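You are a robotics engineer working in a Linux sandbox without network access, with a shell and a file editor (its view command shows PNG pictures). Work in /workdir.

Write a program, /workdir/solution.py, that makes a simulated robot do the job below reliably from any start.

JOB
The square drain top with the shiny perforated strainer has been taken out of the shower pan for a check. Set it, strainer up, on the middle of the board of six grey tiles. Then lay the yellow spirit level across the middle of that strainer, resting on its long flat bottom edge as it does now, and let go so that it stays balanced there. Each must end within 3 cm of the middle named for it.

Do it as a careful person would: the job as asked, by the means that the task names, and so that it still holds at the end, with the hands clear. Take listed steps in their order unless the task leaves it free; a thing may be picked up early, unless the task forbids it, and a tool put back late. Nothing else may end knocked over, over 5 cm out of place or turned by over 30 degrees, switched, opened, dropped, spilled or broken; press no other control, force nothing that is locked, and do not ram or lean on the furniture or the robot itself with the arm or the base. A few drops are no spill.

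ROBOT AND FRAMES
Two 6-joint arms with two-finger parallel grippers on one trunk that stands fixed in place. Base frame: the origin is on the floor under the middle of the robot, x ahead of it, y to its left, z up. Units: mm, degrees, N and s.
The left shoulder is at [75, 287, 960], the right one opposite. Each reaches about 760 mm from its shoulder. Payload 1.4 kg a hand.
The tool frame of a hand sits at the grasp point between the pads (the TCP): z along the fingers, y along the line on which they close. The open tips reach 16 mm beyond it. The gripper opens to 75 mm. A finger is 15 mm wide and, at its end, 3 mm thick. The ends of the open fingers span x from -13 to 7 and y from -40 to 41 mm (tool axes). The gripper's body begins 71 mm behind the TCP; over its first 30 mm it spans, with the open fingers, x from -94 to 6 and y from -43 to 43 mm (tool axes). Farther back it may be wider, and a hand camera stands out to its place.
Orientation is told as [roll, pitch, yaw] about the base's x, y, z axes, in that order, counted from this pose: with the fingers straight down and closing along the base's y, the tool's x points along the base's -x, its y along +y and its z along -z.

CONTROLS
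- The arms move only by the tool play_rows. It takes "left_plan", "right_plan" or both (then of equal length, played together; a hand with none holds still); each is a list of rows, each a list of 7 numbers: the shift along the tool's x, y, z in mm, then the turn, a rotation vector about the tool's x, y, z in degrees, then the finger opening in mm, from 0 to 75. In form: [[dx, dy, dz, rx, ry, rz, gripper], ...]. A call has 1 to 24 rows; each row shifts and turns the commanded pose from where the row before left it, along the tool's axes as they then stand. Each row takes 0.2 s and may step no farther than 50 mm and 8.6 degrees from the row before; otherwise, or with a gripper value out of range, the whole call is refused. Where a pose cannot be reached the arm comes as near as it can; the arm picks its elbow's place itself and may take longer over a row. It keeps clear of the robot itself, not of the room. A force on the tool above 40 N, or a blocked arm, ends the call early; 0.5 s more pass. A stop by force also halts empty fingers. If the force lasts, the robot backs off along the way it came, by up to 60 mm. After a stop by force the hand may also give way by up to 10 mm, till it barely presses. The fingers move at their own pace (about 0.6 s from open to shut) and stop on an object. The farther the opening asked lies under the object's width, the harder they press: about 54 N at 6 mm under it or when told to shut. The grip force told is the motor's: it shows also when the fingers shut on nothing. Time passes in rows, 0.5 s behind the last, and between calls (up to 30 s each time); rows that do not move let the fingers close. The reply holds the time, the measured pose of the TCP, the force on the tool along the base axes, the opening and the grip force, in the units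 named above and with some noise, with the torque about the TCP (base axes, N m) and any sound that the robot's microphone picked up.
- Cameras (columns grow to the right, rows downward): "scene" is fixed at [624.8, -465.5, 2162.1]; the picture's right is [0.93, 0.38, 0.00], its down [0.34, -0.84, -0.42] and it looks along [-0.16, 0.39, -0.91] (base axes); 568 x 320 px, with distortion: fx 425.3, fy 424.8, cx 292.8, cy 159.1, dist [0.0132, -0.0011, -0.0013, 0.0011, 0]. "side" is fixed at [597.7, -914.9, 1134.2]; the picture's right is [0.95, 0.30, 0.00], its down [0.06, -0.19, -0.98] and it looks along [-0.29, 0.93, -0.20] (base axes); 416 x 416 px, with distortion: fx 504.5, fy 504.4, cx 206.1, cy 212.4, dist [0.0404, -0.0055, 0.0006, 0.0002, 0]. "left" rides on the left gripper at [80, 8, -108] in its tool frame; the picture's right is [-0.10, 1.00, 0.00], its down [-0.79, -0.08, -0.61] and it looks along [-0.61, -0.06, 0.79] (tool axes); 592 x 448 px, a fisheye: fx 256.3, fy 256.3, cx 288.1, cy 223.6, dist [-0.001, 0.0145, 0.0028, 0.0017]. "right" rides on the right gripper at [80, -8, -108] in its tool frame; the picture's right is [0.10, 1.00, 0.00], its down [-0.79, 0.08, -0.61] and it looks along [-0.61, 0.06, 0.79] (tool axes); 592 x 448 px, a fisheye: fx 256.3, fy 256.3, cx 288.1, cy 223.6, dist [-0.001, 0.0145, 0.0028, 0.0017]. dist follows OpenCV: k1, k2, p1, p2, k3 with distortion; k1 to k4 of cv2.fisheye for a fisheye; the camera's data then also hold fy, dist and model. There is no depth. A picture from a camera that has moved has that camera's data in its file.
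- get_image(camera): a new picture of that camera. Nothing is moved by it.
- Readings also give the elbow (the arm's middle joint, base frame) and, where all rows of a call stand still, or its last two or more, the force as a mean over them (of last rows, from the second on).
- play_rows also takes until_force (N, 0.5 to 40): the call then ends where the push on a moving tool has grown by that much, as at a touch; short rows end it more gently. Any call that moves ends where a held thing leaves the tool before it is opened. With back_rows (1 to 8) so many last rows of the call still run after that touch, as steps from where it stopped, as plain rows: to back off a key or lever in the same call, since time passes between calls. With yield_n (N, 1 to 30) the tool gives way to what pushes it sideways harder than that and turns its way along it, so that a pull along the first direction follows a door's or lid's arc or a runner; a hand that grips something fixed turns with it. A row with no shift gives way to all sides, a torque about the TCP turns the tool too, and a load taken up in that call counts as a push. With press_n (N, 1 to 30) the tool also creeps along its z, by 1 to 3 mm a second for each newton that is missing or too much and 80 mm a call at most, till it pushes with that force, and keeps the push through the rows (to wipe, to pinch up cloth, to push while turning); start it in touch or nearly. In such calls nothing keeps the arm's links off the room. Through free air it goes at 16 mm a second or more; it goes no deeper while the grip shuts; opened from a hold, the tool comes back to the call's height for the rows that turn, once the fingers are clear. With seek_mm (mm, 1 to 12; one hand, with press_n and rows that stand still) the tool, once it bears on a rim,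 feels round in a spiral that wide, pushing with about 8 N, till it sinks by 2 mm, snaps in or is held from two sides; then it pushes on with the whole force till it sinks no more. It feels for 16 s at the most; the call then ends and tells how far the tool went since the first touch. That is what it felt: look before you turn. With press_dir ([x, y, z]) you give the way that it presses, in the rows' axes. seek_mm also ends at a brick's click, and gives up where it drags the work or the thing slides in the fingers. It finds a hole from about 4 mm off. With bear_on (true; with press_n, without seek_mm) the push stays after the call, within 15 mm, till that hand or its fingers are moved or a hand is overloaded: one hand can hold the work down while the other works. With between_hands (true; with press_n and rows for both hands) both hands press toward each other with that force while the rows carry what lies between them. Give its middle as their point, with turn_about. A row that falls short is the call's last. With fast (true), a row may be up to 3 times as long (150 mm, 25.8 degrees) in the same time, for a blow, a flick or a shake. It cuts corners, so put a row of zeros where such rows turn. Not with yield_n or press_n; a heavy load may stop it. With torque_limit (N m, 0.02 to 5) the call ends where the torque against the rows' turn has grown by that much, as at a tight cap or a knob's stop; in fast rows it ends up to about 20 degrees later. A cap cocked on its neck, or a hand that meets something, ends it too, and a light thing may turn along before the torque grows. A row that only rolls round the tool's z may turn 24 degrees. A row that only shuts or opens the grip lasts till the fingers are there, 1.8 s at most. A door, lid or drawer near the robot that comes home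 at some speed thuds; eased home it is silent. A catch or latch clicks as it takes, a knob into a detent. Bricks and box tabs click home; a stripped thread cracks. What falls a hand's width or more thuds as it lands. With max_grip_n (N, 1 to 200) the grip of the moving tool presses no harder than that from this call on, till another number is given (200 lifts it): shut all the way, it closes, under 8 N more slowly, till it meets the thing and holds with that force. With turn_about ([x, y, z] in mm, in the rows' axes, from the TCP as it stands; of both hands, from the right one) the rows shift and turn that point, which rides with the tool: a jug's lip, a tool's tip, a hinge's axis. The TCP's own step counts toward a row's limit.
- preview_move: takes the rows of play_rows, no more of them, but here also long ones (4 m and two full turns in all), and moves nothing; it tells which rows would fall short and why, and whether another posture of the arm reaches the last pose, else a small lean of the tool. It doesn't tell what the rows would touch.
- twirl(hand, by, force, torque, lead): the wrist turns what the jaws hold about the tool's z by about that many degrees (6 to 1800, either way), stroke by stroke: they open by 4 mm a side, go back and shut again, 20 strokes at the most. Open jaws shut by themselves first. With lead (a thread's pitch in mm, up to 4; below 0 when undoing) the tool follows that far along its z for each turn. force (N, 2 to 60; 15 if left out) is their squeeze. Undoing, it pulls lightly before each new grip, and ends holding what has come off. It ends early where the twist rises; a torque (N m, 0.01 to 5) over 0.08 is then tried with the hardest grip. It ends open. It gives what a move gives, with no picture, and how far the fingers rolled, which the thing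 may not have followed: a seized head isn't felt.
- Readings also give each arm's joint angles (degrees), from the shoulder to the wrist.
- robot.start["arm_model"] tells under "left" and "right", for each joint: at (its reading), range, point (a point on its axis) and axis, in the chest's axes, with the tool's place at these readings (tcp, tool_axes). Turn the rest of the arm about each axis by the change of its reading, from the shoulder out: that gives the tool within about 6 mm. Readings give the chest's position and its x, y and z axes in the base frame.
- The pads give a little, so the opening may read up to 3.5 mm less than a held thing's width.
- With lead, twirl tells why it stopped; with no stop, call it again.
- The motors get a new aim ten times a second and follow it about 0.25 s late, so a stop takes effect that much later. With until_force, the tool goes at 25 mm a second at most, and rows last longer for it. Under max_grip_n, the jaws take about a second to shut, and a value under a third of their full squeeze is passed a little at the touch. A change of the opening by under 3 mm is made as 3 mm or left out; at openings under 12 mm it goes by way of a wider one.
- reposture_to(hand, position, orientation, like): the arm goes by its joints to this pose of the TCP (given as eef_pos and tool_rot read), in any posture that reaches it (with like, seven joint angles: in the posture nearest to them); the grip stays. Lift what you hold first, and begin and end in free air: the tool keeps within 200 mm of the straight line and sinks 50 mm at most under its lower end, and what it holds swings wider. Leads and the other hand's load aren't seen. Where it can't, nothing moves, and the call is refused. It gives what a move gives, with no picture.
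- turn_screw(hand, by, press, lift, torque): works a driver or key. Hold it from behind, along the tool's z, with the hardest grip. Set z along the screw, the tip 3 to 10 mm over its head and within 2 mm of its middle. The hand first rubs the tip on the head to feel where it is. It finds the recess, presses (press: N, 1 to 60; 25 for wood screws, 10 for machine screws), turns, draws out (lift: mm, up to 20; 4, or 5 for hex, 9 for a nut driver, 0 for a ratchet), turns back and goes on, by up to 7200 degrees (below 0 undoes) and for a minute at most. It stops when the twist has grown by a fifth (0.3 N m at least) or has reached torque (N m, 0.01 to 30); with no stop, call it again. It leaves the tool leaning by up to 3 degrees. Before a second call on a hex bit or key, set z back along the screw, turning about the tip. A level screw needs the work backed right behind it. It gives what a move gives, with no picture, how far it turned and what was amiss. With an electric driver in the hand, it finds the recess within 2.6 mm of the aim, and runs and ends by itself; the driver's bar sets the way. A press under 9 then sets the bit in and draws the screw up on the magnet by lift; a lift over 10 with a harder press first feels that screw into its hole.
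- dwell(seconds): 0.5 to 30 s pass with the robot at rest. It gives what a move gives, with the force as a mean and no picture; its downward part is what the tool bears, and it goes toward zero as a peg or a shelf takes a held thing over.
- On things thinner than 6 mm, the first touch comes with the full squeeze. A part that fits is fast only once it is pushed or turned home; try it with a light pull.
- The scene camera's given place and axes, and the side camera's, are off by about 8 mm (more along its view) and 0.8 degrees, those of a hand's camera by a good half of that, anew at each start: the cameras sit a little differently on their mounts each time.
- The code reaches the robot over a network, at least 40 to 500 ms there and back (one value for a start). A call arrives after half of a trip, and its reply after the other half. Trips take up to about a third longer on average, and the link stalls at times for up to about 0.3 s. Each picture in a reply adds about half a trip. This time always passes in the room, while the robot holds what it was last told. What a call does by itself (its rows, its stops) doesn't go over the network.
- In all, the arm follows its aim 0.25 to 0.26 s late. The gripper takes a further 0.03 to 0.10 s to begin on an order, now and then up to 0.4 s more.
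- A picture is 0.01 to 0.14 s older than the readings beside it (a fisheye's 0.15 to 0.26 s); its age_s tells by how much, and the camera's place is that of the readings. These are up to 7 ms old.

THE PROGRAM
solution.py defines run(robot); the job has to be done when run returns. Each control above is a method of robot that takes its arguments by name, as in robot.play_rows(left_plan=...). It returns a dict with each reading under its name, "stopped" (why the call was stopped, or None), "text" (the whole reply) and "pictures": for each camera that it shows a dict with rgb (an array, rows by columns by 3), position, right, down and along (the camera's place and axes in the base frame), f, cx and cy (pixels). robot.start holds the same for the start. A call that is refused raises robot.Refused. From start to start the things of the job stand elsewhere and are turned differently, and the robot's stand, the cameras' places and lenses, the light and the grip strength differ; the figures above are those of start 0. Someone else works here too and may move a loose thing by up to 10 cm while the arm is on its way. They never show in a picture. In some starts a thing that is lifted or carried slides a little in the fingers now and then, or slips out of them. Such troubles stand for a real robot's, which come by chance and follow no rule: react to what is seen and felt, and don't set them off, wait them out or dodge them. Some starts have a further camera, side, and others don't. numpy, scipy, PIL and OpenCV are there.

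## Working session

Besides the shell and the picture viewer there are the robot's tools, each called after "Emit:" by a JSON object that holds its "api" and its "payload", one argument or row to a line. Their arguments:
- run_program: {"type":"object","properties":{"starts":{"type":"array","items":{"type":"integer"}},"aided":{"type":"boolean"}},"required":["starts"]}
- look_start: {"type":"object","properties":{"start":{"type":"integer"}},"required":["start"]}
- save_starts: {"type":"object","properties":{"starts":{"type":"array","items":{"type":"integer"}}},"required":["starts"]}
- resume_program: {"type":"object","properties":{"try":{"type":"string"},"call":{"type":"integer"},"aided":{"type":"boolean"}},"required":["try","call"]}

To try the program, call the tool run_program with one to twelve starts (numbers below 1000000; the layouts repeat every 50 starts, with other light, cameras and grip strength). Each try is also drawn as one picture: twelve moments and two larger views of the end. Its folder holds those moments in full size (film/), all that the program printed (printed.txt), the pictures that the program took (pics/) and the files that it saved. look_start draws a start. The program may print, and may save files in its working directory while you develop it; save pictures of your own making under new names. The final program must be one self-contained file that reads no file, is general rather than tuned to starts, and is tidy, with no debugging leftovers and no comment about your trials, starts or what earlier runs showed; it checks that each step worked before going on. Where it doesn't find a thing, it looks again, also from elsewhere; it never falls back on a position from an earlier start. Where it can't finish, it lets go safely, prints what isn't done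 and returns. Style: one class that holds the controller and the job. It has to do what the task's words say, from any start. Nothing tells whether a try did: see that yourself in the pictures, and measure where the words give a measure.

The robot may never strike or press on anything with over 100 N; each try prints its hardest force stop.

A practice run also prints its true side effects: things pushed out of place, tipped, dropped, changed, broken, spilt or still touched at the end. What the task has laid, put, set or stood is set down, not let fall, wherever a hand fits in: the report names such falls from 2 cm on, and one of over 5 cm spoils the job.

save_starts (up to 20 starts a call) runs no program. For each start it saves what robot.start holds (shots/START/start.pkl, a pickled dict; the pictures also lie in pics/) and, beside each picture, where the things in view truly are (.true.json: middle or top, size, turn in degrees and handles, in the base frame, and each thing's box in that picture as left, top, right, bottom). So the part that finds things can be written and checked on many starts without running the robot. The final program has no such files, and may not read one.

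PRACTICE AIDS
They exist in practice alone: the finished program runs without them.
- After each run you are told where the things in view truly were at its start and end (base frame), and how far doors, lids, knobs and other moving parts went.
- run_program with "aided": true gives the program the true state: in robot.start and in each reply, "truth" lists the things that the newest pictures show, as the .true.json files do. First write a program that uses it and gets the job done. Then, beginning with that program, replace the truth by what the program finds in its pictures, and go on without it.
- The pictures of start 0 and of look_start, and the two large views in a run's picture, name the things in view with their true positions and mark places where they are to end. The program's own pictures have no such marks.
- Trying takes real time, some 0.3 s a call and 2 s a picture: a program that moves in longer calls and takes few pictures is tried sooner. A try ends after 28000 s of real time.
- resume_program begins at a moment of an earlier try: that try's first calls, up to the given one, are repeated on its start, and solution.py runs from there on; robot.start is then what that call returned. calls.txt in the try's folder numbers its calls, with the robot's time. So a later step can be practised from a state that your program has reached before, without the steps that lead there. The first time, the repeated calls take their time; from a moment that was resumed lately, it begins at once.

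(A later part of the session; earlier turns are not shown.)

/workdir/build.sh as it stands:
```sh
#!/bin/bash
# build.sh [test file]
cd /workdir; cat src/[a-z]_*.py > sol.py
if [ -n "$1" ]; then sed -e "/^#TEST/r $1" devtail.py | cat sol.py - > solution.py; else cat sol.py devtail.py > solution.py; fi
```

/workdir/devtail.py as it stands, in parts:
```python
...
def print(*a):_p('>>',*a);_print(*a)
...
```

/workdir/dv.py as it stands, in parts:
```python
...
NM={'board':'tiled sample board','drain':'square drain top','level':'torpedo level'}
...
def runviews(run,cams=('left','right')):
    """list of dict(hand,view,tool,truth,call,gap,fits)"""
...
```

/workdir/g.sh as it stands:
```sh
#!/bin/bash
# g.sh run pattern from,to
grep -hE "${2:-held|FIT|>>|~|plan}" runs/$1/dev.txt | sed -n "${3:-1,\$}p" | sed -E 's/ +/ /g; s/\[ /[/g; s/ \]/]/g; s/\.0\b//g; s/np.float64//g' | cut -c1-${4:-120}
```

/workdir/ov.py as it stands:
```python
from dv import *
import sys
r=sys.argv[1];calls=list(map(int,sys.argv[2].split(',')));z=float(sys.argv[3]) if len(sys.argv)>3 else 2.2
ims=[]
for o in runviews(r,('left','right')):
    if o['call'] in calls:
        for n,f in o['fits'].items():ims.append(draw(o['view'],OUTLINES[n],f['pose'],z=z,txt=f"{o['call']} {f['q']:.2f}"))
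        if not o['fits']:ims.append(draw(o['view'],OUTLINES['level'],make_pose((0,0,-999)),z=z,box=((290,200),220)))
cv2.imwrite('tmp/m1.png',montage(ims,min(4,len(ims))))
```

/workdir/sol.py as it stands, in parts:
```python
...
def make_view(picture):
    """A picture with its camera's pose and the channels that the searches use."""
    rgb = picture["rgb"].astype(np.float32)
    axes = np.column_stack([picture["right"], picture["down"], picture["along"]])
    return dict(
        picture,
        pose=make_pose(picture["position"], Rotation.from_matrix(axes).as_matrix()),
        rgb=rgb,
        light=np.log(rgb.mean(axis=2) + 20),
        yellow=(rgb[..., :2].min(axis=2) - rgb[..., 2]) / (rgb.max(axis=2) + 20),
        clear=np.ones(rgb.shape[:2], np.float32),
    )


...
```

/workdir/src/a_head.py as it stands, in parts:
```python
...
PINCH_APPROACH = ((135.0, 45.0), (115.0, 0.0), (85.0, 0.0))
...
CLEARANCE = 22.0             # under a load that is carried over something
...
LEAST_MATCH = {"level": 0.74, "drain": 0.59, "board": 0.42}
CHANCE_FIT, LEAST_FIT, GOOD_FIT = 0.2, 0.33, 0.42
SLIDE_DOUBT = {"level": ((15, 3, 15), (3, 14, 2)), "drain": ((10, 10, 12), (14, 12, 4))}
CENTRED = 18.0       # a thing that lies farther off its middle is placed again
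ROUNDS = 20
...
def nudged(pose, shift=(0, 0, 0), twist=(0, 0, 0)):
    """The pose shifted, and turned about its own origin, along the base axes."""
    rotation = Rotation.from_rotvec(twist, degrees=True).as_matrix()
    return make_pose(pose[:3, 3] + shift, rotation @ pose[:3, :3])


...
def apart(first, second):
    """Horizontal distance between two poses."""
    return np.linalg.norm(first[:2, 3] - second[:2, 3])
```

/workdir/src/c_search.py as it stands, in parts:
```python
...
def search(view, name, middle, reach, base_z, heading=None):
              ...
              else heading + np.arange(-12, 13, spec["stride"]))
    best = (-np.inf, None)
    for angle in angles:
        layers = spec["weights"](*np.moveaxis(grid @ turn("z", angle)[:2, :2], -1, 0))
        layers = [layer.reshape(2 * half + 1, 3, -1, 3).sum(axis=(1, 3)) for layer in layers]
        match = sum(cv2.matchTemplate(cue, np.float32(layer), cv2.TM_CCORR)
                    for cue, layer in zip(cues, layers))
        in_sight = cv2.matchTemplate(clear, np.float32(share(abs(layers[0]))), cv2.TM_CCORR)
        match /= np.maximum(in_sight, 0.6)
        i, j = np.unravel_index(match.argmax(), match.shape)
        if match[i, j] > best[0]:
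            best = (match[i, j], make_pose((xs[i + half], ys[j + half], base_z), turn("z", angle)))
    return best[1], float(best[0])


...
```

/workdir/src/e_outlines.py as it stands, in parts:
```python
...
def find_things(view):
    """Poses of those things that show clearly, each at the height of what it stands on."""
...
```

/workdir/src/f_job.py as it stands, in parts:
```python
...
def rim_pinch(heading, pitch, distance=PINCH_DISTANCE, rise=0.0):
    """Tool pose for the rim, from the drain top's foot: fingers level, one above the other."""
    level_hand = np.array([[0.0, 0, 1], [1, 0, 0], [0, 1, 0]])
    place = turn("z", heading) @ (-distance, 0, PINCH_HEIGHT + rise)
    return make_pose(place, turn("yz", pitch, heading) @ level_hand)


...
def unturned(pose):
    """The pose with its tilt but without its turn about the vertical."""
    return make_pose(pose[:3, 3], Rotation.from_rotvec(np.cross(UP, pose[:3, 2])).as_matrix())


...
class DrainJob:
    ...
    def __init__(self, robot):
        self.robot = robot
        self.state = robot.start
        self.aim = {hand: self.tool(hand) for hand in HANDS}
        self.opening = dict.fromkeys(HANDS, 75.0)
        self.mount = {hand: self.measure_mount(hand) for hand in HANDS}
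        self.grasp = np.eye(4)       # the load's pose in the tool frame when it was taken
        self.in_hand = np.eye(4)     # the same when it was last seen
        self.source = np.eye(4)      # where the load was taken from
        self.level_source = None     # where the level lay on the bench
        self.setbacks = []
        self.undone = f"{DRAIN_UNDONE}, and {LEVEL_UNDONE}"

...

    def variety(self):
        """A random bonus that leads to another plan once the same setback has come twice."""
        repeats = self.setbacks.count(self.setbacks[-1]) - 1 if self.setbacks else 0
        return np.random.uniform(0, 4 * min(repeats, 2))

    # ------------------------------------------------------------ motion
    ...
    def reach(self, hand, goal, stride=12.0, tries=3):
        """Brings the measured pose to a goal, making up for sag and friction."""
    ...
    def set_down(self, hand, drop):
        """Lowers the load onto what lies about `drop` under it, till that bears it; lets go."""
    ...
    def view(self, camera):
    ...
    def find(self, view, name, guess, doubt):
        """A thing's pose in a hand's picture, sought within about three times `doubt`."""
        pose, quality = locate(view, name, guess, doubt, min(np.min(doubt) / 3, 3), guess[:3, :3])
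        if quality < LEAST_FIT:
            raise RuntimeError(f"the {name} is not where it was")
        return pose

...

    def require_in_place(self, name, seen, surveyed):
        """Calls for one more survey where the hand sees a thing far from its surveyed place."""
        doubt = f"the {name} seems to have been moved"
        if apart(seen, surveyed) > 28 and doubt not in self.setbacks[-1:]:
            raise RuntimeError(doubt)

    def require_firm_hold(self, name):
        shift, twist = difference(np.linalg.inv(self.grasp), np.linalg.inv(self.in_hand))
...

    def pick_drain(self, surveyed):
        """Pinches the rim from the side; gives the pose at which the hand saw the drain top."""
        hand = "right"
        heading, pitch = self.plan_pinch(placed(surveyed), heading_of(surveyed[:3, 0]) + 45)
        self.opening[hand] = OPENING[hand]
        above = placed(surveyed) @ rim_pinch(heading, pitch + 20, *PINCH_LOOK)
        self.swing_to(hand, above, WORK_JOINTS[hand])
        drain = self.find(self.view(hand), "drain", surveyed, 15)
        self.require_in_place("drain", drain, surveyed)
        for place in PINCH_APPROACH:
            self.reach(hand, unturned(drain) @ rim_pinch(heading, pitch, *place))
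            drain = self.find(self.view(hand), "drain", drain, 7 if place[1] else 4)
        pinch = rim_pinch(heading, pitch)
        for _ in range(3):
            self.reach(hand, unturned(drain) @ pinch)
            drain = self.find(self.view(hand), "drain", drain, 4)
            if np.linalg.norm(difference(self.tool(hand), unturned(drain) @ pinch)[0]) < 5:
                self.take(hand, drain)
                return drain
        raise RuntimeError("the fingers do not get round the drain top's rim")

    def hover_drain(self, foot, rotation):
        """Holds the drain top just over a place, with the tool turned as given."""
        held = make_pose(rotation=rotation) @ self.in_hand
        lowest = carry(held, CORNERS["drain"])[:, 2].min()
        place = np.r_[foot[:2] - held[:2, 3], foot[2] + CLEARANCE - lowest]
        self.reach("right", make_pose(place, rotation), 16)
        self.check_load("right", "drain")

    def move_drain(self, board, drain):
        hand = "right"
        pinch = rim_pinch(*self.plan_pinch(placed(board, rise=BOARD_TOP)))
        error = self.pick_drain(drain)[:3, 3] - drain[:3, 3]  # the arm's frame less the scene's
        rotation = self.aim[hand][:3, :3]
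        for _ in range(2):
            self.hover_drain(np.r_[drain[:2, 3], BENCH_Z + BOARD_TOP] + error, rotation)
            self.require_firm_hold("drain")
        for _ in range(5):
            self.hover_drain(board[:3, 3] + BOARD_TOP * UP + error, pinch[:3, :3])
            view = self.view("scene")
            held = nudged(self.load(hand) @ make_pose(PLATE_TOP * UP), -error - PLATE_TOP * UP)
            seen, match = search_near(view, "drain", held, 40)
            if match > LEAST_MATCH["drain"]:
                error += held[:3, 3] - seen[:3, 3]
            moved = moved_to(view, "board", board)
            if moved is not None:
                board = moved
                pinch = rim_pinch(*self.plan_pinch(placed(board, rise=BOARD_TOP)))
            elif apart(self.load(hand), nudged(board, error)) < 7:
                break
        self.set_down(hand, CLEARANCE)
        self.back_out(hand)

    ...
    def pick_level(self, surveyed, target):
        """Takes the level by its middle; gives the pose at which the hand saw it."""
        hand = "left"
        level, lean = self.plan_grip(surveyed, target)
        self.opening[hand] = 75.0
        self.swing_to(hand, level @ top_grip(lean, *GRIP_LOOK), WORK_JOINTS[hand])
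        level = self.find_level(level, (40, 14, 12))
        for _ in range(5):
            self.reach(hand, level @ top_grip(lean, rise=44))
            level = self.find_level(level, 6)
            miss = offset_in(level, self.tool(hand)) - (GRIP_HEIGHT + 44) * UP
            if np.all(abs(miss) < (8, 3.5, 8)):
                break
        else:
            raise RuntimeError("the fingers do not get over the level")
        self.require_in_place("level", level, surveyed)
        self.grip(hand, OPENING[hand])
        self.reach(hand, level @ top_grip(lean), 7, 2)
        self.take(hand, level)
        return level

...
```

Emit:
{"api": "run_program", "payload": {
  "starts": [153,156,159,161,114,115,116,117,118,119,120,121],
  "aided": true
}}

```text
start 153: the program ran to its end; ended at 216 s after 98 calls; force stops 0; side effects: none; picture: runs/017_start153/film.png
truly, at the start (base frame, mm): square drain top middle [580.0, -220.0, 829.0], turned -90.0 degrees; tiled sample board middle [485.0, 12.0, 812.0], turned 177.0 degrees; torpedo level middle [456.0, 303.0, 821.0], turned 0.0 degrees; cement board middle [530.0, -705.0, 806.0], turned -90.0 degrees; chrome strainer middle [580.0, -220.0, 856.0], turned -90.0 degrees
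truly, at the end (base frame, mm): square drain top middle [496.0, 14.0, 852.0], turned -65.0 degrees; tiled sample board middle [485.0, 12.0, 812.0], turned 177.0 degrees; torpedo level middle [499.0, 12.0, 903.0], turned -31.0 degrees; cement board middle [530.0, -705.0, 806.0], turned -90.0 degrees
truly, parts that move: direction switch slides from 0 (shut) to 14 (open) mm: 0 at the start, 0 to 0 on the way, 0 at the end; clutch ring turns from 0 (shut) to 180 (open) degrees: 0 at the start, 0 to 0 on the way, 0 at the end; gauge power button slides from 0 (shut) to 2 (open) mm: -0 at the start, -0 to -0 on the way, -0 at the end
Setback: the drain seems to have been moved.
Done: the drain top stands on the board, with the level across its strainer.

start 156: the program ran to its end; ended at 204 s after 106 calls; force stops 0; side effects: none; picture: runs/017_start156/film.png
truly, at the start (base frame, mm): square drain top middle [530.0, -270.0, 829.0], turned -90.0 degrees; tiled sample board middle [433.0, 27.0, 812.0], turned -124.0 degrees; torpedo level middle [427.0, 370.0, 821.0], turned 0.0 degrees; chrome strainer middle [530.0, -270.0, 856.0], turned -90.0 degrees; cement board middle [480.0, -755.0, 806.0], turned -90.0 degrees
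truly, at the end (base frame, mm): square drain top middle [432.0, 34.0, 852.0], turned -48.0 degrees; tiled sample board middle [433.0, 27.0, 812.0], turned -124.0 degrees; torpedo level middle [434.0, 36.0, 903.0], turned -37.0 degrees; cement board middle [480.0, -755.0, 806.0], turned -90.0 degrees
truly, parts that move: gauge power button slides from 0 (shut) to 2 (open) mm: -0 at the start, -0 to -0 on the way, -0 at the end
Setback: the level seems to have been moved.
Done: the drain top stands on the board, with the level across its strainer.

start 159: the program ran to its end; ended at 1305 s after 496 calls; force stops 0; side effects: none; picture: runs/017_start159/film.png
truly, at the start (base frame, mm): square drain top middle [580.0, -220.0, 829.0], turned -90.0 degrees; tiled sample board middle [497.0, 59.0, 812.0], turned 180.0 degrees; torpedo level middle [482.0, 346.0, 821.0], turned 0.0 degrees; cement board middle [530.0, -705.0, 806.0], turned -90.0 degrees; chrome strainer middle [580.0, -220.0, 856.0], turned -90.0 degrees
truly, at the end (base frame, mm): square drain top middle [498.0, 60.0, 852.0], turned -53.0 degrees; tiled sample board middle [497.0, 59.0, 812.0], turned 180.0 degrees; torpedo level middle [489.0, 347.0, 822.0], turned 3.0 degrees; cement board middle [530.0, -705.0, 806.0], turned -90.0 degrees
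truly, parts that move: gauge power button slides from 0 (shut) to 2 (open) mm: -0 at the start, -0 to -0 on the way, -0 at the end; drain collar turns from -2 (shut) to 2 (open) degrees: -0.9 at the start, -0.9 to -0.9 on the way, -0.9 at the end
Setback: the level is not where it was.
Setback: the drain is not where it was.
Setback: the drain seems to have been moved.
Setback: the drain top has been moved.
Setback: the level seems to have been moved.
Setback: the drain top has been moved.
Setback: the drain top has been moved.
Setback: the level seems to have been moved.
Setback: the level is not where it was.
Setback: the drain top has been moved.
Setback: the level is not where it was.
Setback: the level seems to have been moved.
Setback: the drain top has been moved.
Setback: the drain top has been moved.
Setback: the drain top has been moved.
Setback: the level seems to have been moved.
Setback: the level is not where it was.
Setback: the drain is not where it was.
Not done: the drain top is not set on the middle of the board, and the level is not laid across the middle of the strainer.

start 161: the program ran to its end; ended at 353 s after 178 calls; force stops 0; side effects: none; picture: runs/017_start161/film.png
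truly, at the start (base frame, mm): square drain top middle [530.0, -220.0, 829.0], turned -90.0 degrees; tiled sample board middle [426.0, 98.0, 812.0], turned 155.0 degrees; torpedo level middle [443.0, 359.0, 821.0], turned 0.0 degrees; chrome strainer middle [530.0, -220.0, 856.0], turned -90.0 degrees; cement board middle [480.0, -705.0, 806.0], turned -90.0 degrees
truly, at the end (base frame, mm): square drain top middle [424.0, 109.0, 852.0], turned -54.0 degrees; tiled sample board middle [426.0, 98.0, 812.0], turned 155.0 degrees; torpedo level middle [422.0, 108.0, 903.0], turned -28.0 degrees; cement board middle [480.0, -705.0, 806.0], turned -90.0 degrees; direction switch middle [436.0, -855.0, 827.0], slid to 0.0 (shut 0.0, open 14.0)
truly, parts that move: direction switch slides from 0 (shut) to 14 (open) mm: 0 at the start, 0 to 0 on the way, 0 at the end; gauge power button slides from 0 (shut) to 2 (open) mm: -0 at the start, -0 to -0 on the way, -0 at the end
Done: the drain top stands on the board, with the level across its strainer.

start 114: the program ran to its end; ended at 186 s after 104 calls; force stops 0; side effects: none; picture: runs/017_start114/film.png
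truly, at the start (base frame, mm): square drain top middle [530.0, -220.0, 829.0], turned -90.0 degrees; tiled sample board middle [448.0, 117.0, 812.0], turned -90.0 degrees; torpedo level middle [452.0, 409.0, 821.0], turned 0.0 degrees; chrome strainer middle [530.0, -220.0, 856.0], turned -90.0 degrees; cement board middle [480.0, -705.0, 806.0], turned -90.0 degrees
truly, at the end (base frame, mm): square drain top middle [448.0, 120.0, 852.0], turned -56.0 degrees; tiled sample board middle [448.0, 117.0, 812.0], turned -90.0 degrees; torpedo level middle [446.0, 120.0, 903.0], turned -25.0 degrees; cement board middle [480.0, -705.0, 806.0], turned -90.0 degrees; direction switch middle [436.0, -855.0, 827.0], slid to 0.0 (shut 0.0, open 14.0)
truly, parts that move: direction switch slides from 0 (shut) to 14 (open) mm: 0 at the start, 0 to 0 on the way, 0 at the end; gauge power button slides from 0 (shut) to 2 (open) mm: -0 at the start, -0 to -0 on the way, -0 at the end
Done: the drain top stands on the board, with the level across its strainer.

start 115: the program ran to its end; ended at 762 s after 284 calls; force stops 0; side effects: none; picture: runs/017_start115/film.png
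truly, at the start (base frame, mm): square drain top middle [580.0, -170.0, 829.0], turned -90.0 degrees; tiled sample board middle [519.0, 86.0, 812.0], turned 77.0 degrees; torpedo level middle [545.0, 316.0, 821.0], turned 0.0 degrees; cement board middle [530.0, -655.0, 806.0], turned -90.0 degrees; direction switch middle [486.0, -805.0, 827.0], slid to 0.0 (shut 0.0, open 14.0)
truly, at the end (base frame, mm): square drain top middle [519.0, 87.0, 852.0], turned -38.0 degrees; tiled sample board middle [519.0, 86.0, 812.0], turned 77.0 degrees; torpedo level middle [519.0, 82.0, 903.0], turned -24.0 degrees; cement board middle [530.0, -655.0, 806.0], turned -90.0 degrees; direction switch middle [486.0, -805.0, 827.0], slid to 0.0 (shut 0.0, open 14.0); cordless driver middle [470.0, -886.0, 826.0], turned 6.0 degrees
truly, parts that move: direction switch slides from 0 (shut) to 14 (open) mm: 0 at the start, 0 to 0 on the way, 0 at the end; clutch ring turns from 0 (shut) to 180 (open) degrees: 0 at the start, 0 to 0 on the way, 0 at the end; driver chuck turns from 0 (shut) to 360 (open) degrees: 0 at the start, 0 to 0 on the way, 0 at the end; gauge power button slides from 0 (shut) to 2 (open) mm: -0 at the start, -0 to -0 on the way, -0 at the end
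Setback: the drain is not where it was.
Setback: the drain is not where it was.
Setback: the drain is not where it was.
Setback: the drain is not where it was.
Setback: the drain is not where it was.
Setback: the drain is not where it was.
Setback: the drain is not where it was.
Setback: the drain is not where it was.
Setback: the drain is not where it was.
Setback: the drain is not where it was.
Setback: the drain is not where it was.
Setback: the drain is not where it was.
Setback: the drain is not where it was.
Done: the drain top stands on the board, with the level across its strainer.

start 116: the program ran to its end; ended at 204 s after 98 calls; force stops 0; side effects: none; picture: runs/017_start116/film.png
truly, at the start (base frame, mm): square drain top middle [530.0, -170.0, 829.0], turned -90.0 degrees; tiled sample board middle [448.0, 122.0, 812.0], turned 2.0 degrees; torpedo level middle [434.0, 410.0, 821.0], turned 0.0 degrees; cement board middle [480.0, -655.0, 806.0], turned -90.0 degrees; chrome strainer middle [530.0, -170.0, 856.0], turned -90.0 degrees; direction switch middle [436.0, -805.0, 827.0], slid to 0.0 (shut 0.0, open 14.0)
truly, at the end (base frame, mm): square drain top middle [448.0, 128.0, 852.0], turned -60.0 degrees; tiled sample board middle [448.0, 122.0, 812.0], turned 2.0 degrees; torpedo level middle [447.0, 130.0, 903.0], turned -25.0 degrees; cement board middle [480.0, -655.0, 806.0], turned -90.0 degrees; direction switch middle [436.0, -805.0, 827.0], slid to 0.0 (shut 0.0, open 14.0); cordless driver middle [420.0, -886.0, 826.0], turned 6.0 degrees; clutch ring middle [487.0, -829.0, 827.0], turned to 0.0 degrees (shut 0.0, open 180.0)
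truly, parts that move: direction switch slides from 0 (shut) to 14 (open) mm: 0 at the start, 0 to 0 on the way, 0 at the end; clutch ring turns from 0 (shut) to 180 (open) degrees: 0 at the start, 0 to 0 on the way, 0 at the end; driver trigger slides from 0 (shut) to 8 (open) mm: -0 at the start, -0 to -0 on the way, -0 at the end; driver chuck turns from 0 (shut) to 360 (open) degrees: 0 at the start, 0 to 0 on the way, 0 at the end; gauge power button slides from 0 (shut) to 2 (open) mm: -0 at the start, -0 to -0 on the way, -0 at the end
Setback: the drain seems to have been moved.
Done: the drain top stands on the board, with the level across its strainer.

start 117: the program ran to its end; ended at 177 s after 88 calls; force stops 0; side effects: none; picture: runs/017_start117/film.png
truly, at the start (base frame, mm): square drain top middle [580.0, -220.0, 829.0], turned -90.0 degrees; tiled sample board middle [482.0, 116.0, 812.0], turned 12.0 degrees; torpedo level middle [458.0, 402.0, 821.0], turned 0.0 degrees; cement board middle [530.0, -705.0, 806.0], turned -90.0 degrees; chrome strainer middle [580.0, -220.0, 856.0], turned -90.0 degrees
truly, at the end (base frame, mm): square drain top middle [484.0, 118.0, 852.0], turned -56.0 degrees; tiled sample board middle [482.0, 116.0, 812.0], turned 12.0 degrees; torpedo level middle [483.0, 117.0, 903.0], turned -26.0 degrees; cement board middle [530.0, -705.0, 806.0], turned -90.0 degrees
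truly, parts that move: gauge power button slides from 0 (shut) to 2 (open) mm: -0 at the start, -0 to -0 on the way, -0 at the end
Done: the drain top stands on the board, with the level across its strainer.

start 118: the program ran to its end; ended at 184 s after 88 calls; force stops 0; side effects: none; picture: runs/017_start118/film.png
truly, at the start (base frame, mm): square drain top middle [480.0, -220.0, 829.0], turned -90.0 degrees; tiled sample board middle [375.0, 105.0, 812.0], turned 97.0 degrees; torpedo level middle [417.0, 362.0, 821.0], turned 0.0 degrees; cement board middle [430.0, -705.0, 806.0], turned -90.0 degrees; chrome strainer middle [480.0, -220.0, 856.0], turned -90.0 degrees; front right screw middle [310.0, -775.0, 798.0], turned -90.0 degrees; height block middle [625.0, -375.0, 806.0], turned -12.0 degrees; direction switch middle [386.0, -855.0, 827.0], slid to 0.0 (shut 0.0, open 14.0)
truly, at the end (base frame, mm): square drain top middle [372.0, 114.0, 852.0], turned -38.0 degrees; tiled sample board middle [375.0, 105.0, 812.0], turned 97.0 degrees; torpedo level middle [374.0, 114.0, 903.0], turned -32.0 degrees; cement board middle [430.0, -705.0, 806.0], turned -90.0 degrees; direction switch middle [386.0, -855.0, 827.0], slid to 0.0 (shut 0.0, open 14.0); cordless driver middle [370.0, -936.0, 826.0], turned 6.0 degrees; clutch ring middle [437.0, -879.0, 827.0], turned to 0.0 degrees (shut 0.0, open 180.0)
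truly, parts that move: direction switch slides from 0 (shut) to 14 (open) mm: 0 at the start, 0 to 0 on the way, 0 at the end; clutch ring turns from 0 (shut) to 180 (open) degrees: 0 at the start, 0 to 0 on the way, 0 at the end; gauge power button slides from 0 (shut) to 2 (open) mm: -0 at the start, -0 to -0 on the way, -0 at the end
Done: the drain top stands on the board, with the level across its strainer.

start 119: the program ran to its end; ended at 248 s after 98 calls; force stops 0; side effects: none; picture: runs/017_start119/film.png
truly, at the start (base frame, mm): square drain top middle [580.0, -220.0, 829.0], turned -90.0 degrees; tiled sample board middle [477.0, 70.0, 812.0], turned 104.0 degrees; torpedo level middle [517.0, 327.0, 821.0], turned 0.0 degrees; cement board middle [530.0, -705.0, 806.0], turned -90.0 degrees; chrome strainer middle [580.0, -220.0, 856.0], turned -90.0 degrees
truly, at the end (base frame, mm): square drain top middle [482.0, 70.0, 852.0], turned -59.0 degrees; tiled sample board middle [477.0, 70.0, 812.0], turned 104.0 degrees; torpedo level middle [481.0, 70.0, 903.0], turned -22.0 degrees; cement board middle [530.0, -705.0, 806.0], turned -90.0 degrees
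truly, parts that move: clutch ring turns from 0 (shut) to 180 (open) degrees: 0 at the start, 0 to 0 on the way, 0 at the end; driver chuck turns from 0 (shut) to 360 (open) degrees: 0 at the start, 0 to 0 on the way, 0 at the end; gauge power button slides from 0 (shut) to 2 (open) mm: -0 at the start, -0 to -0 on the way, -0 at the end
Setback: the drain seems to have been moved.
Done: the drain top stands on the board, with the level across its strainer.

start 120: the program ran to its end; ended at 166 s after 94 calls; force stops 0; side effects: none; picture: runs/017_start120/film.png
truly, at the start (base frame, mm): square drain top middle [530.0, -270.0, 829.0], turned -90.0 degrees; tiled sample board middle [401.0, -4.0, 812.0], turned -100.0 degrees; torpedo level middle [495.0, 267.0, 821.0], turned 0.0 degrees; chrome strainer middle [530.0, -270.0, 856.0], turned -90.0 degrees; cement board middle [480.0, -755.0, 806.0], turned -90.0 degrees
truly, at the end (base frame, mm): square drain top middle [402.0, 2.0, 852.0], turned -52.0 degrees; tiled sample board middle [401.0, -4.0, 812.0], turned -100.0 degrees; torpedo level middle [401.0, 3.0, 903.0], turned -40.0 degrees; cement board middle [480.0, -755.0, 806.0], turned -90.0 degrees
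truly, parts that move: gauge power button slides from 0 (shut) to 2 (open) mm: -0 at the start, -0 to -0 on the way, -0 at the end
Done: the drain top stands on the board, with the level across its strainer.

start 121: the program ran to its end; ended at 183 s after 93 calls; force stops 0; side effects: none; picture: runs/017_start121/film.png
truly, at the start (base frame, mm): square drain top middle [480.0, -170.0, 829.0], turned -90.0 degrees; tiled sample board middle [357.0, 133.0, 812.0], turned 81.0 degrees; torpedo level middle [378.0, 440.0, 821.0], turned 0.0 degrees; cement board middle [430.0, -655.0, 806.0], turned -90.0 degrees; front right screw middle [310.0, -725.0, 798.0], turned -90.0 degrees; chrome strainer middle [480.0, -170.0, 856.0], turned -90.0 degrees; height block middle [625.0, -325.0, 806.0], turned -12.0 degrees; direction switch middle [386.0, -805.0, 827.0], slid to 0.0 (shut 0.0, open 14.0)
truly, at the end (base frame, mm): square drain top middle [361.0, 137.0, 852.0], turned -48.0 degrees; tiled sample board middle [357.0, 133.0, 812.0], turned 81.0 degrees; torpedo level middle [359.0, 136.0, 903.0], turned -25.0 degrees; cement board middle [430.0, -655.0, 806.0], turned -90.0 degrees; direction switch middle [386.0, -805.0, 827.0], slid to 0.0 (shut 0.0, open 14.0); cordless driver middle [370.0, -886.0, 826.0], turned 6.0 degrees; clutch ring middle [437.0, -829.0, 827.0], turned to 0.0 degrees (shut 0.0, open 180.0); driver chuck middle [470.0, -826.0, 827.0], turned to 0.0 degrees (shut 0.0, open 360.0)
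truly, parts that move: direction switch slides from 0 (shut) to 14 (open) mm: 0 at the start, 0 to 0 on the way, 0 at the end; clutch ring turns from 0 (shut) to 180 (open) degrees: 0 at the start, 0 to 0 on the way, 0 at the end; driver trigger slides from 0 (shut) to 8 (open) mm: -0 at the start, -0 to -0 on the way, -0 at the end; driver chuck turns from 0 (shut) to 360 (open) degrees: 0 at the start, 0 to 0 on the way, 0 at the end; gauge power button slides from 0 (shut) to 2 (open) mm: -0 at the start, -0 to -0 on the way, -0 at the end
Done: the drain top stands on the board, with the level across its strainer.
```

```bash
cd /workdir && ./g.sh 017_start115 'SURVEY|FIT|>>|~|plan' 1,30 130 | grep -v "plan (8" ; ./g.sh 017_start115 'FIT.*drain' 8,40 20 | tr '\n' ' '; for s in 116 119; do ./g.sh 017_start$s 'SURVEY|FIT|>>' 1,6 130; done
```

```text
SURVEY board [527. 82. 800.] 76 e[8. -4.] drain [583.3 -171.9 800.] 76 e[3.3 -1.9] level [553. 300.5 800.] 0 e[8. -15.5]
 plan (75, 5)
 plan (50, 5)
 FIT#6 drain q0.41 [583.9 -169.5 793.9] yaw 79 up [-0.4 1.5] d [0.5 2.4 -6.1] e [3.6 1.2 -6.1]
 FIT#10 drain q0.42 [583.3 -172.7 795.4] yaw 79 up [0.4 1.4] d [-0.6 -3.2 1.5] e [3.5 -2. -4.6]
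 FIT#13 drain q0.54 [584.5 -168.4 794.3] yaw 78 up [-0.7 1.3] d [1.2 4.3 -1.1] e [4.2 2.2 -5.7]
 FIT#15 drain q0.48 [584.9 -168.7 794.] yaw 78 up [-0.4 1.7] d [0.4 -0.2 -0.3] e [4.7 2.2 -6.]
 FIT#17 drain q0.43 [584.8 -168.7 794.2] yaw 79 up [-0.3 1.6] d [-0.1 -0.1 0.2] e [4.6 2.1 -5.8]
 ~ square [581, -172, 873] -91 tilt 4
 FIT#22 drain q0.47 [585.6 -172. 840.6] yaw 74 up [-0.8 4.2] d [-0.6 -3.1 -0.] e [4.2 2.1 -3.5]
 ~ square [580, -171, 875] -90 tilt 4
 FIT#24 drain q0.49 [583.9 -171. 842.4] yaw 74 up [-1.2 4.2] d [-0.4 -0.3 0.3] e [3.3 2.2 -3.7]
 ~ square [522, 85, 871] -64 tilt 3
 FIT#32 drain q0.43 [533.6 89.5 839.5] yaw 103 up [1.2 3.6] d [6. 4.1 -1.3] e [12.2 6.3 -2.6]
 ~ square [506, 66, 875] -65 tilt 3
 FIT#36 drain q0.45 [519.2 69.2 843.9] yaw 103 up [1.1 3.5] d [0.3 0.3 -0.] e [13.7 5. -2.1]
 ~ square [507, 66, 852] -64 tilt 0
SURVEY board [524. 82. 800.] 76 e[5. -4.] drain [513.2 63.7 823.5] 12 e[6.2 -2.3] level [553. 300.5 800.] 0 e[8. -15.5]
 plan (75, 5)
 plan (65, 5)
 FIT#52 drain q0.44 [512.3 66.1 817.5] yaw 15 up [-0.7 0.9] d [-0.8 2.3 -6.] e [5. 0.5 -5.5]
 FIT#55 drain q0.29 [502.6 55.1 827.3] yaw 17 up [-3.7 -2.7] d [-9.8 -10.9 9.8] e [-6.3 -12.2 4.2]
>> Setback: the drain is not where it was.
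SURVEY board [524. 82. 800.] 76 e[5. -4.] drain [513.2 63.7 823.5] 12 e[6.2 -2.3] level [553. 300.5 800.] 0 e[8. -15.5]
 plan (75, 5)
 plan (65, 5)
 FIT#63 drain q0.44 [512.5 65.9 817.2] yaw 15 up [-0.8 1.] d [-0.6 2.2 -6.3] e [5.1 0.4 -5.8]
 FIT#66 drain q0.28 [516.2 66.2 817.5] yaw 15 up [-0.8 0.5] d [3.7 0.3 0.3] e [8.7 0.5 -5.5]
>> Setback: the drain is not where it was.
SURVEY board [524. 82. 800.] 76 e[5. -4.] drain [513.2 63.7 823.5] 12 e[6.2 -2.3] level [553. 300.5 800.] 0 e[8. -15.5]
 FIT#32 drain q0.43   FIT#36 drain q0.45   FIT#52 drain q0.44   FIT#55 drain q0.29   FIT#63 drain q0.44   FIT#66 drain q0.28   FIT#74 drain q0.44   FIT#78 drain q0.30   FIT#86 drain q0.45   FIT#89 drain q0.29   FIT#97 drain q0.43   FIT#100 drain q0.29  FIT#108 drain q0.44  FIT#111 drain q0.29  FIT#119 drain q0.46  FIT#123 drain q0.33  FIT#131 drain q0.43  FIT#134 drain q0.28  FIT#142 drain q0.43  FIT#146 drain q0.30  FIT#154 drain q0.41  FIT#157 drain q0.30  FIT#165 drain q0.44  FIT#168 drain q0.29  FIT#176 drain q0.43  FIT#180 drain q0.30  FIT#188 drain q0.42  FIT#192 drain q0.28  FIT#200 drain q0.41  FIT#204 drain q0.38  FIT#207 drain q0.39  FIT#209 drain q0.46  FIT#211 drain q0.40 SURVEY board [446. 100. 800.] 2 e[-2. -22.] drain [530.1 -193.7 800.] 80 e[0.1 -23.7] level [429.9 390. 800.] 0 e[-4.1 -20.]
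 FIT#6 drain q0.36 [534.8 -165.9 794.] yaw 80 up [-0.9 1.] d [4.7 27.8 -6.] e [4.3 4.6 -6.]
>> Setback: the drain seems to have been moved.
SURVEY board [446. 100. 800.] 2 e[-2. -22.] drain [530.1 -193.7 800.] 80 e[0.1 -23.7] level [429.9 390. 800.] 0 e[-4.1 -20.]
 FIT#12 drain q0.37 [534.4 -164.4 793.1] yaw 81 up [0.1 0.3] d [4.3 29.4 -6.9] e [4.5 5.8 -6.9]
 FIT#15 drain q0.40 [532.5 -171.2 794.4] yaw 81 up [0.2 1.8] d [-1.9 -6.8 1.4] e [2.6 -0.3 -5.6]
SURVEY board [488. 97. 800.] 104 e[11. 27.] drain [594.1 -188.6 800.] 80 e[14.1 31.4] level [526.8 352.7 800.] 0 e[9.8 25.7]
 FIT#6 drain q0.46 [576.2 -213.7 803.4] yaw 78 up [1.5 -2.4] d [-17.9 -25. 3.4] e [-3. 5.2 3.3]
>> Setback: the drain seems to have been moved.
SURVEY board [488. 97. 800.] 104 e[11. 27.] drain [594.1 -188.6 800.] 80 e[14.1 31.4] level [526.8 352.7 800.] 0 e[9.8 25.7]
 FIT#12 drain q0.47 [576.3 -213.2 803.2] yaw 78 up [1.5 -2.4] d [-17.8 -24.6 3.2] e [-3. 5.5 3.2]
 FIT#16 drain q0.44 [570.2 -223.1 801.8] yaw 78 up [3.3 -1.1] d [-6.1 -9.9 -1.4] e [-8.1 -3.6 1.8]
```

```bash
cd /workdir && ./g.sh 017_start115 'SEARCH#3[0-9]' 1,6 130; python ov.py 017_start115 10,55,66,204 2.4
```

```text
 SEARCH#33 drain r40 m0.65 [543.4 105.9 845.1] 103
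 SEARCH#33 board r130 m0.53 [524. 82. 800.] 76
 SEARCH#33 board r6 m0.54 [524. 82. 800.] 76
 SEARCH#37 drain r40 m0.63 [526.9 85.5 849.6] 103
 SEARCH#37 board r130 m0.48 [524. 82. 800.] 76
 SEARCH#37 board r6 m0.49 [524. 82. 800.] 76
```

View /workdir/tmp/m1.png

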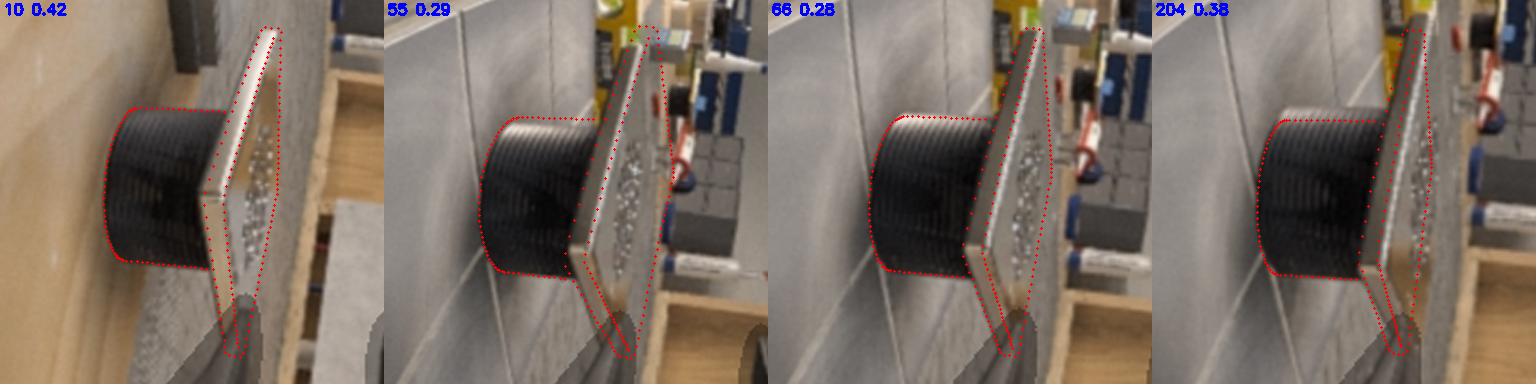

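```bash
cd /workdir && python - <<'E'
import re,glob,numpy as np
np.set_printoptions(precision=0,suppress=True,linewidth=170)
A=[];H=[]
for r in sorted(glob.glob('runs/01[4567]*')):
    if '159' in r or '109' in r or '112' in r:continue
    t=open(r+'/dev.txt').read()
    for seg in t.split('SURVEY')[1:]:
        F=re.findall(r'FIT#\d+ (\w+) q([\d.]+) \[([^\]]*)\]',seg)
        if len(F)>=4 and all(f[0]=='drain' for f in F[:4]):
            P=np.array([f[2].split() for f in F[:4]],float);A.append([np.linalg.norm(P[0]-P[2]),np.linalg.norm(P[1]-P[2]),np.linalg.norm(P[3]-P[2])]+[100*float(f[1]) for f in F[:4]])
        m=re.match(r' +board \[[^\]]*\] \S+ e\[([^\]]*)\]',seg)
        if not m:continue
        e=np.array(m.group(1).split(),float);tr=None;first=True
        for l in seg.split('\n'):
            m=re.match(r'   ~ square \[([^\]]*)\]',l)
            if m:tr=np.array(eval(m.group(1)))
            m=re.match(r'  SEARCH#\d+ drain r40 m([\d.]+) \[([^\]]*)\]',l)
            if m and first:
                first=False;b=np.array(re.match(r' +board \[([^\]]*)\]',seg).group(1).split(),float)[:2]-e
                H.append((float(m.group(1)),round(np.linalg.norm(np.array(m.group(2).split(),float)[:2]-tr[:2]-e)),round(np.linalg.norm(tr[:2]-b))))
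A=np.array(A);print(len(A));print(np.percentile(A,[0,5,50,90,100],axis=0));print('match, error of it, error without it');print(sorted(H))
E
```

```text
48
[[ 1.  2.  0. 35. 35. 39. 45.]
 [ 3.  3.  1. 36. 37. 47. 46.]
 [ 9.  4.  1. 43. 43. 51. 50.]
 [21.  6.  3. 49. 45. 54. 52.]
 [26. 15.  5. 52. 47. 59. 56.]]
match, error of it, error without it
[(0.37, 38, 4), (0.38, 6, 3), (0.39, 26, 6), (0.42, 36, 4), (0.44, 7, 9), (0.48, 38, 4), (0.5, 7, 3), (0.51, 35, 6), (0.52, 35, 6), (0.56, 6, 9), (0.63, 2, 3), (0.65, 28, 3), (0.69, 5, 3), (0.7, 2, 6), (0.77, 5, 8), (0.79, 4, 3), (0.79, 6, 12), (0.81, 4, 4), (0.82, 4, 15), (0.87, 3, 2), (0.87, 4, 4), (0.93, 1, 94), (0.96, 3, 7), (0.99, 3, 9), (1.01, 3, 12), (1.04, 1, 2), (1.06, 2, 3), (1.06, 4, 6), (1.07, 1, 7), (1.07, 5, 6), (1.1, 3, 10), (1.14, 5, 9), (1.15, 2, 2), (1.15, 3, 1), (1.27, 3, 36), (1.42, 1, 7)]
```

```bash
cd /workdir && ./g.sh 017_start159 'SURVEY' 1,20 150 | sed -E 's/SURVEY//; s/\[[0-9. -]*\] [0-9-]+ e/e/g'; ./g.sh 017_start159 'SEARCH.*r540' 4,9 100;  ./g.sh 017_start159 'SEARCH.*r540' 13,18 100
```

```text
 board e[6. 2.] drain e[29.8 0.6] level e[-137.5 8.3]
 board e[-96. 2.] drain e[-98. 4.9] level e[-134.2 -4.8]
 board e[-195. 5.] drain e[-196.7 6.2] level e[23.7 -6.4]
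 board e[-36. 41.] drain e[66.9 48.7] level e[22.9 -8.]
 board e[-93. 2.] drain e[-78.6 0.9] level e[33.2 -4.4]
 board e[105. -10.] drain e[-3.4 -13.3] level e[38.8 -0.6]
 board e[3. -13.] drain e[0.1 -9.4] level e[-138. 8.6]
 board e[-93. 5.] drain e[-95.4 9.8] level e[35.6 -0.1]
 board e[-30. 38.] drain e[-35. 38.9] level e[20.7 -11.5]
 board e[-93. 5.] drain e[-96. 6.5] level e[41.3 2.1]
 board e[-33. 41.] drain e[-36.2 44.2] level e[-130. -14.9]
 board e[-1.9 -15.6] drain e[12.9 -18.1] level e[27.6 9.1]
 board e[-39. 47.] drain e[-41.8 52.4] level e[-133.2 -12.5]
 board e[3. -13.] drain e[0.2 -10.1] level e[44.4 7.]
 board e[0. 11.] drain e[-2.8 9.1] level e[32.4 6.4]
 board e[-93. -1.] drain e[-92.3 4.] level e[18.7 -6.9]
 board e[-90. -7.] drain e[-102.1 1.1] level e[19.7 -12.2]
 board e[3. -10.] drain e[-0.1 -7.7] level e[41.5 -1.6]
 board e[9. -1.] drain e[11. 3.7] level e[-131.2 -8.1]
 board e[-90. -4.] drain e[-109.2 11.6] level e[27.6 -8.9]
 SEARCH#6 level r540 m0.91 [318. 348. 830.] 0
 SEARCH#6 drain r540 m0.50 [308. 268. 810.] 84
 SEARCH#6 board r540 m0.62 [503. 61. 800.] 176
 SEARCH#9 level r540 m0.97 [422. 268. 830.] 165
 SEARCH#9 drain r540 m0.74 [596. -222. 810.] 80
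 SEARCH#9 board r540 m0.75 [503. 55. 800.] 2
 SEARCH#61 level r540 m0.94 [322. 324. 830.] 9
 SEARCH#61 drain r540 m0.49 [502. 52. 810.] 20
 SEARCH#61 board r540 m0.44 [401. 61. 800.] 176
 SEARCH#64 level r540 m0.80 [334. 304. 830.] 153
 SEARCH#64 drain r540 m0.72 [508. 78. 810.] 28
 SEARCH#64 board r540 m0.72 [506. 55. 800.] 2
```

```bash
cd /workdir && python - <<'E'
def sub(fn, old, new):
    t=open(fn).read()
    assert t.count(old)==1, (fn, old, t.count(old))
    open(fn,'w').write(t.replace(old,new))
a='src/a_head.py'; c='src/c_search.py'; f='src/f_job.py'; e='src/e_outlines.py'
sub(f,'if match > LEAST_MATCH["drain"]:','if match > SURE_MATCH:')
sub(a,'CHANCE_FIT, LEAST_FIT','SURE_MATCH = 0.75\nCHANCE_FIT, LEAST_FIT')
sub(a,'CENTRED = 18.0 ','CENTRED = 21.0 ')
sub(f,'''    def require_in_place(self, name, seen, surveyed):
        """Calls for one more survey where the hand sees a thing far from its surveyed place."""
        doubt = f"the {name} seems to have been moved"
        if apart(seen, surveyed) > 28 and doubt not in self.setbacks[-1:]:
            raise RuntimeError(doubt)

''','')
sub(f,'''        self.require_in_place("drain", drain, surveyed)
        for place in PINCH_APPROACH:
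            self.reach(hand, unturned(drain) @ rim_pinch(heading, pitch, *place))
            drain = self.find(self.view(hand), "drain", drain, 7 if place[1] else 4)
''','''        for distance, rise in PINCH_APPROACH:
            self.reach(hand, unturned(drain) @ rim_pinch(heading, pitch, distance, rise))
            drain = self.find(self.view(hand), "drain", drain, 7 if distance > 100 else 4)
''')
t=open(f).read();i=t.index('    def pick_drain');j=t.index('    def hover_drain')
t=t[:i]+t[i:j].replace('surveyed','drain')+t[j:];open(f,'w').write(t)
sub(f,'''        self.require_in_place("level", level, surveyed)
''','''        moved = "the level seems to have been moved"
        if apart(level, nudged(surveyed, self.scene_error)) > 28 and moved not in self.setbacks[-1:]:
            raise RuntimeError(moved)
''')
sub(f,'''        self.setbacks = []
''','''        self.scene_error = np.zeros(3)  # a place as the arms know it, less as the scene shows it
        self.setbacks = []
''')
sub(f,'''[:3, 3] - drain[:3, 3]  # the arm's frame less the scene's''','''[:3, 3] - drain[:3, 3]''')
sub(f,'''        self.set_down(hand, CLEARANCE)
''','''        self.scene_error = error
        self.set_down(hand, CLEARANCE)
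''')
sub(f,'''    def variety(self):
        """A random bonus that leads to another plan once the same setback has come twice."""
        repeats = self.setbacks.count(self.setbacks[-1]) - 1 if self.setbacks else 0
        return np.random.uniform(0, 4 * min(repeats, 2))
''','''    def repeats(self):
        """How often the last setback had come before, up to three."""
        return min(self.setbacks.count(self.setbacks[-1]) - 1, 3) if self.setbacks else 0

    def variety(self):
        """A random bonus that leads to another plan where a setback keeps coming."""
        return np.random.uniform(0, 3 * self.repeats())
''')
sub(f,'''        """A thing's pose in a hand's picture, sought within about three times `doubt`."""''',
'''        """A thing's pose in a hand's picture, sought within about three times `doubt`.

        Where a setback keeps coming, a fainter outline will do.
        """''')
sub(f,'if quality < LEAST_FIT:\n            raise RuntimeError(f"the {name} is not where it was")','if quality < LEAST_FIT - 0.03 * self.repeats():\n            raise RuntimeError(f"the {name} is not where it was")')
sub(c,'match /= np.maximum(in_sight, 0.6)','match /= np.maximum(in_sight, view["least_share"])')
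sub(a,'''        clear=np.ones(rgb.shape[:2], np.float32),
''','''        clear=np.ones(rgb.shape[:2], np.float32),
        least_share=1.0 if picture.get("model") == "fisheye" else 0.6,
''')
sub(a,'''"""A picture with its camera's pose and the channels that the searches use."""''','''"""A picture with its camera's pose and the channels that the searches use.

    `clear` marks what is not hidden; a thing needs `least_share` in sight for a full match.
    """''')
E
./build.sh; cat > t27.py <<'E'
from dv import *
import sys
_s=sol.search;log=[]
def ss(v,n,m,r,*a,**k):
    p,q=_s(v,n,m,r,*a,**k)
    if np.max(r)>200:log.append((n,q))
    return p,q
sol.search=ss
for run,k in(('017_start159',14),('016_start112',3),('016_start109',2)):
  for o in [o for o in runviews(run) if o['tool'][2,3]>1000][:k]:
    log.clear();F=find_things(o['view']);q=dict(log)
    print(o['hand'][0],o['tool'][:3,3].round(),*[f"{n} {q[n]:.2f} "+(str((F[n][:2,3]-o['truth'][n]['centre'][:2]).round()) if n in F else '-').ljust(14) for n in NM])
E
python t27.py
```

```text
Traceback (most recent call last):
  File "<stdin>", line 59, in <module>
  File "<stdin>", line 3, in sub
AssertionError: ('src/a_head.py', '        clear=np.ones(rgb.shape[:2], np.float32),\n', 0)
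Traceback (most recent call last):
  File "/workdir/t27.py", line 11, in <module>
    log.clear();F=find_things(o['view']);q=dict(log)
                  ~~~~~~~~~~~^^^^^^^^^^^
  File "/workdir/sol.py", line 464, in find_things
    pose, match = search(view, name, WORK_MIDDLE, WORK_REACH, base_z)
                  ~~~~~~^^^^^^^^^^^^^^^^^^^^^^^^^^^^^^^^^^^^^^^^^^^^^
  File "/workdir/t27.py", line 5, in ss
    p,q=_s(v,n,m,r,*a,**k)
        ~~^^^^^^^^^^^^^^^^
  File "/workdir/sol.py", line 255, in search
    match /= np.maximum(in_sight, view["least_share"])
                                  ~~~~^^^^^^^^^^^^^^^
KeyError: 'least_share'
```

```bash
cd /workdir && grep -n "clear=np.ones" src/*.py; wc -l src/*; head -5 src/b_vision.py; python - <<'E'
def sub(fn, old, new):
    t=open(fn).read()
    assert t.count(old)==1, (fn, old, t.count(old))
    open(fn,'w').write(t.replace(old,new))
a='src/b_vision.py'
sub(a,'''        clear=np.ones(rgb.shape[:2], np.float32),
''','''        clear=np.ones(rgb.shape[:2], np.float32),
        least_share=1.0 if picture.get("model") == "fisheye" else 0.6,
''')
sub(a,'''"""A picture with its camera's pose and the channels that the searches use."""''','''"""A picture with its camera's pose and the channels that the searches use.

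    `clear` marks what is not hidden; a thing needs `least_share` in sight for a full match.
    """''')
E
./build.sh; python t27.py
```

```text
src/b_vision.py:15:        clear=np.ones(rgb.shape[:2], np.float32),
  126 src/a_head.py
   43 src/b_vision.py
   95 src/c_search.py
  107 src/d_fit.py
  134 src/e_outlines.py
  532 src/f_job.py
 1037 total


# ---------------------------------------------------------------- pictures

def make_view(picture):
l [ 353.  290. 1065.] board 0.62 [6. 2.]        drain 0.43 -              level 0.86 [46.  4.]     
r [ 414. -134. 1033.] board 0.75 [ 6. -4.]      drain 0.74 [30. -5.]      level 0.72 -             
l [ 369.  246. 1048.] board 0.41 -              drain 0.49 -              level 0.92 [47.  1.]     
r [ 394. -126. 1057.] board 0.52 [ 9. -4.]      drain 0.72 [ 7. -1.]      level 0.72 -             
l [ 388.  196. 1055.] board 0.39 -              drain 0.43 -              level 1.02 [24. -6.]     
r [ 398. -139. 1038.] board 0.51 [ 6. -4.]      drain 0.85 [ 4. -3.]      level 0.71 -             
l [ 337.  213. 1024.] board 0.44 [-36.  41.]    drain 0.38 -              level 0.83 [22. -8.]     
r [ 406. -100. 1064.] board 0.47 [ 9. -4.]      drain 0.63 [10.  1.]      level 0.71 -             
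r [ 530.   21. 1014.] board 0.37 -              drain 0.69 [16. 27.]      level 0.63 -             
l [ 437.  187. 1031.] board 0.28 -              drain 0.50 -              level 0.91 [38. -0.]     
r [ 353. -131. 1030.] board 0.43 [9. 2.]        drain 0.61 [23.  1.]      level 0.78 [ -8. -23.]   
l [ 437.  204. 1050.] board 0.35 -              drain 0.53 -              level 0.86 [39. -1.]     
r [ 462. -182. 1034.] board 0.33 -              drain 0.97 [13. 15.]      level 0.68 -             
r [ 459.  -38. 1017.] board 0.36 -              drain 0.73 [-3. 39.]      level 0.70 -             
l [ 330.  220. 1028.] board 0.54 [-32.   0.]    drain 0.49 -              level 0.66 -             
r [ 330. -120. 1028.] board 0.50 [10. 21.]      drain 0.84 [17. 10.]      level 0.77 [ 9. 21.]     
l [ 330.  221. 1031.] board 0.41 -              drain 0.95 [ -6. -12.]    level 0.65 -             
l [ 330.  221. 1030.] board 0.59 [ 12. -19.]    drain 0.47 -              level 0.63 -             
r [ 332. -122. 1029.] board 0.68 [12. -1.]      drain 0.46 -              level 0.72 -             
```

```bash
cd /workdir && (grep -H "NOTE match drain" runs/01[234]*/dev.txt | awk '{print $5,$1}'; grep -H "SEARCH.*drain r540" runs/01[567]*/dev.txt | grep -v -E "109|112|159" | awk '{print substr($5,2),$1}') | sed 's/runs.//; s/.dev.txt://' | sort -n | awk '!s[$2]++' | head -12 | tr '\n' ';'; echo; (grep -H "NOTE match board" runs/01[234]*/dev.txt | awk '{print $5,$1}'; grep -H "SEARCH.*board r540" runs/01[567]*/dev.txt | grep -v -E "109|112|159" | awk '{print substr($5,2),$1}') | sed 's/runs.//; s/.dev.txt://' | sort -n | awk '!s[$2]++' | head -8 | tr '\n' ';'
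```

```text
0.6 013_start77;0.61 017_start161;0.69 014_start77;0.74 016_start102;0.8 014_start54;0.80 017_start116;0.84 016_start108;0.84 016_start113;0.86 012_start12;0.89 012_start19;0.91 013_start60;0.91 014_start56;
0.49 013_start77;0.57 014_start58;0.58 015_start100;0.58 016_start110;0.6 013_start79;0.6 014_start61;0.61 013_start53;0.62 015_start63;
```

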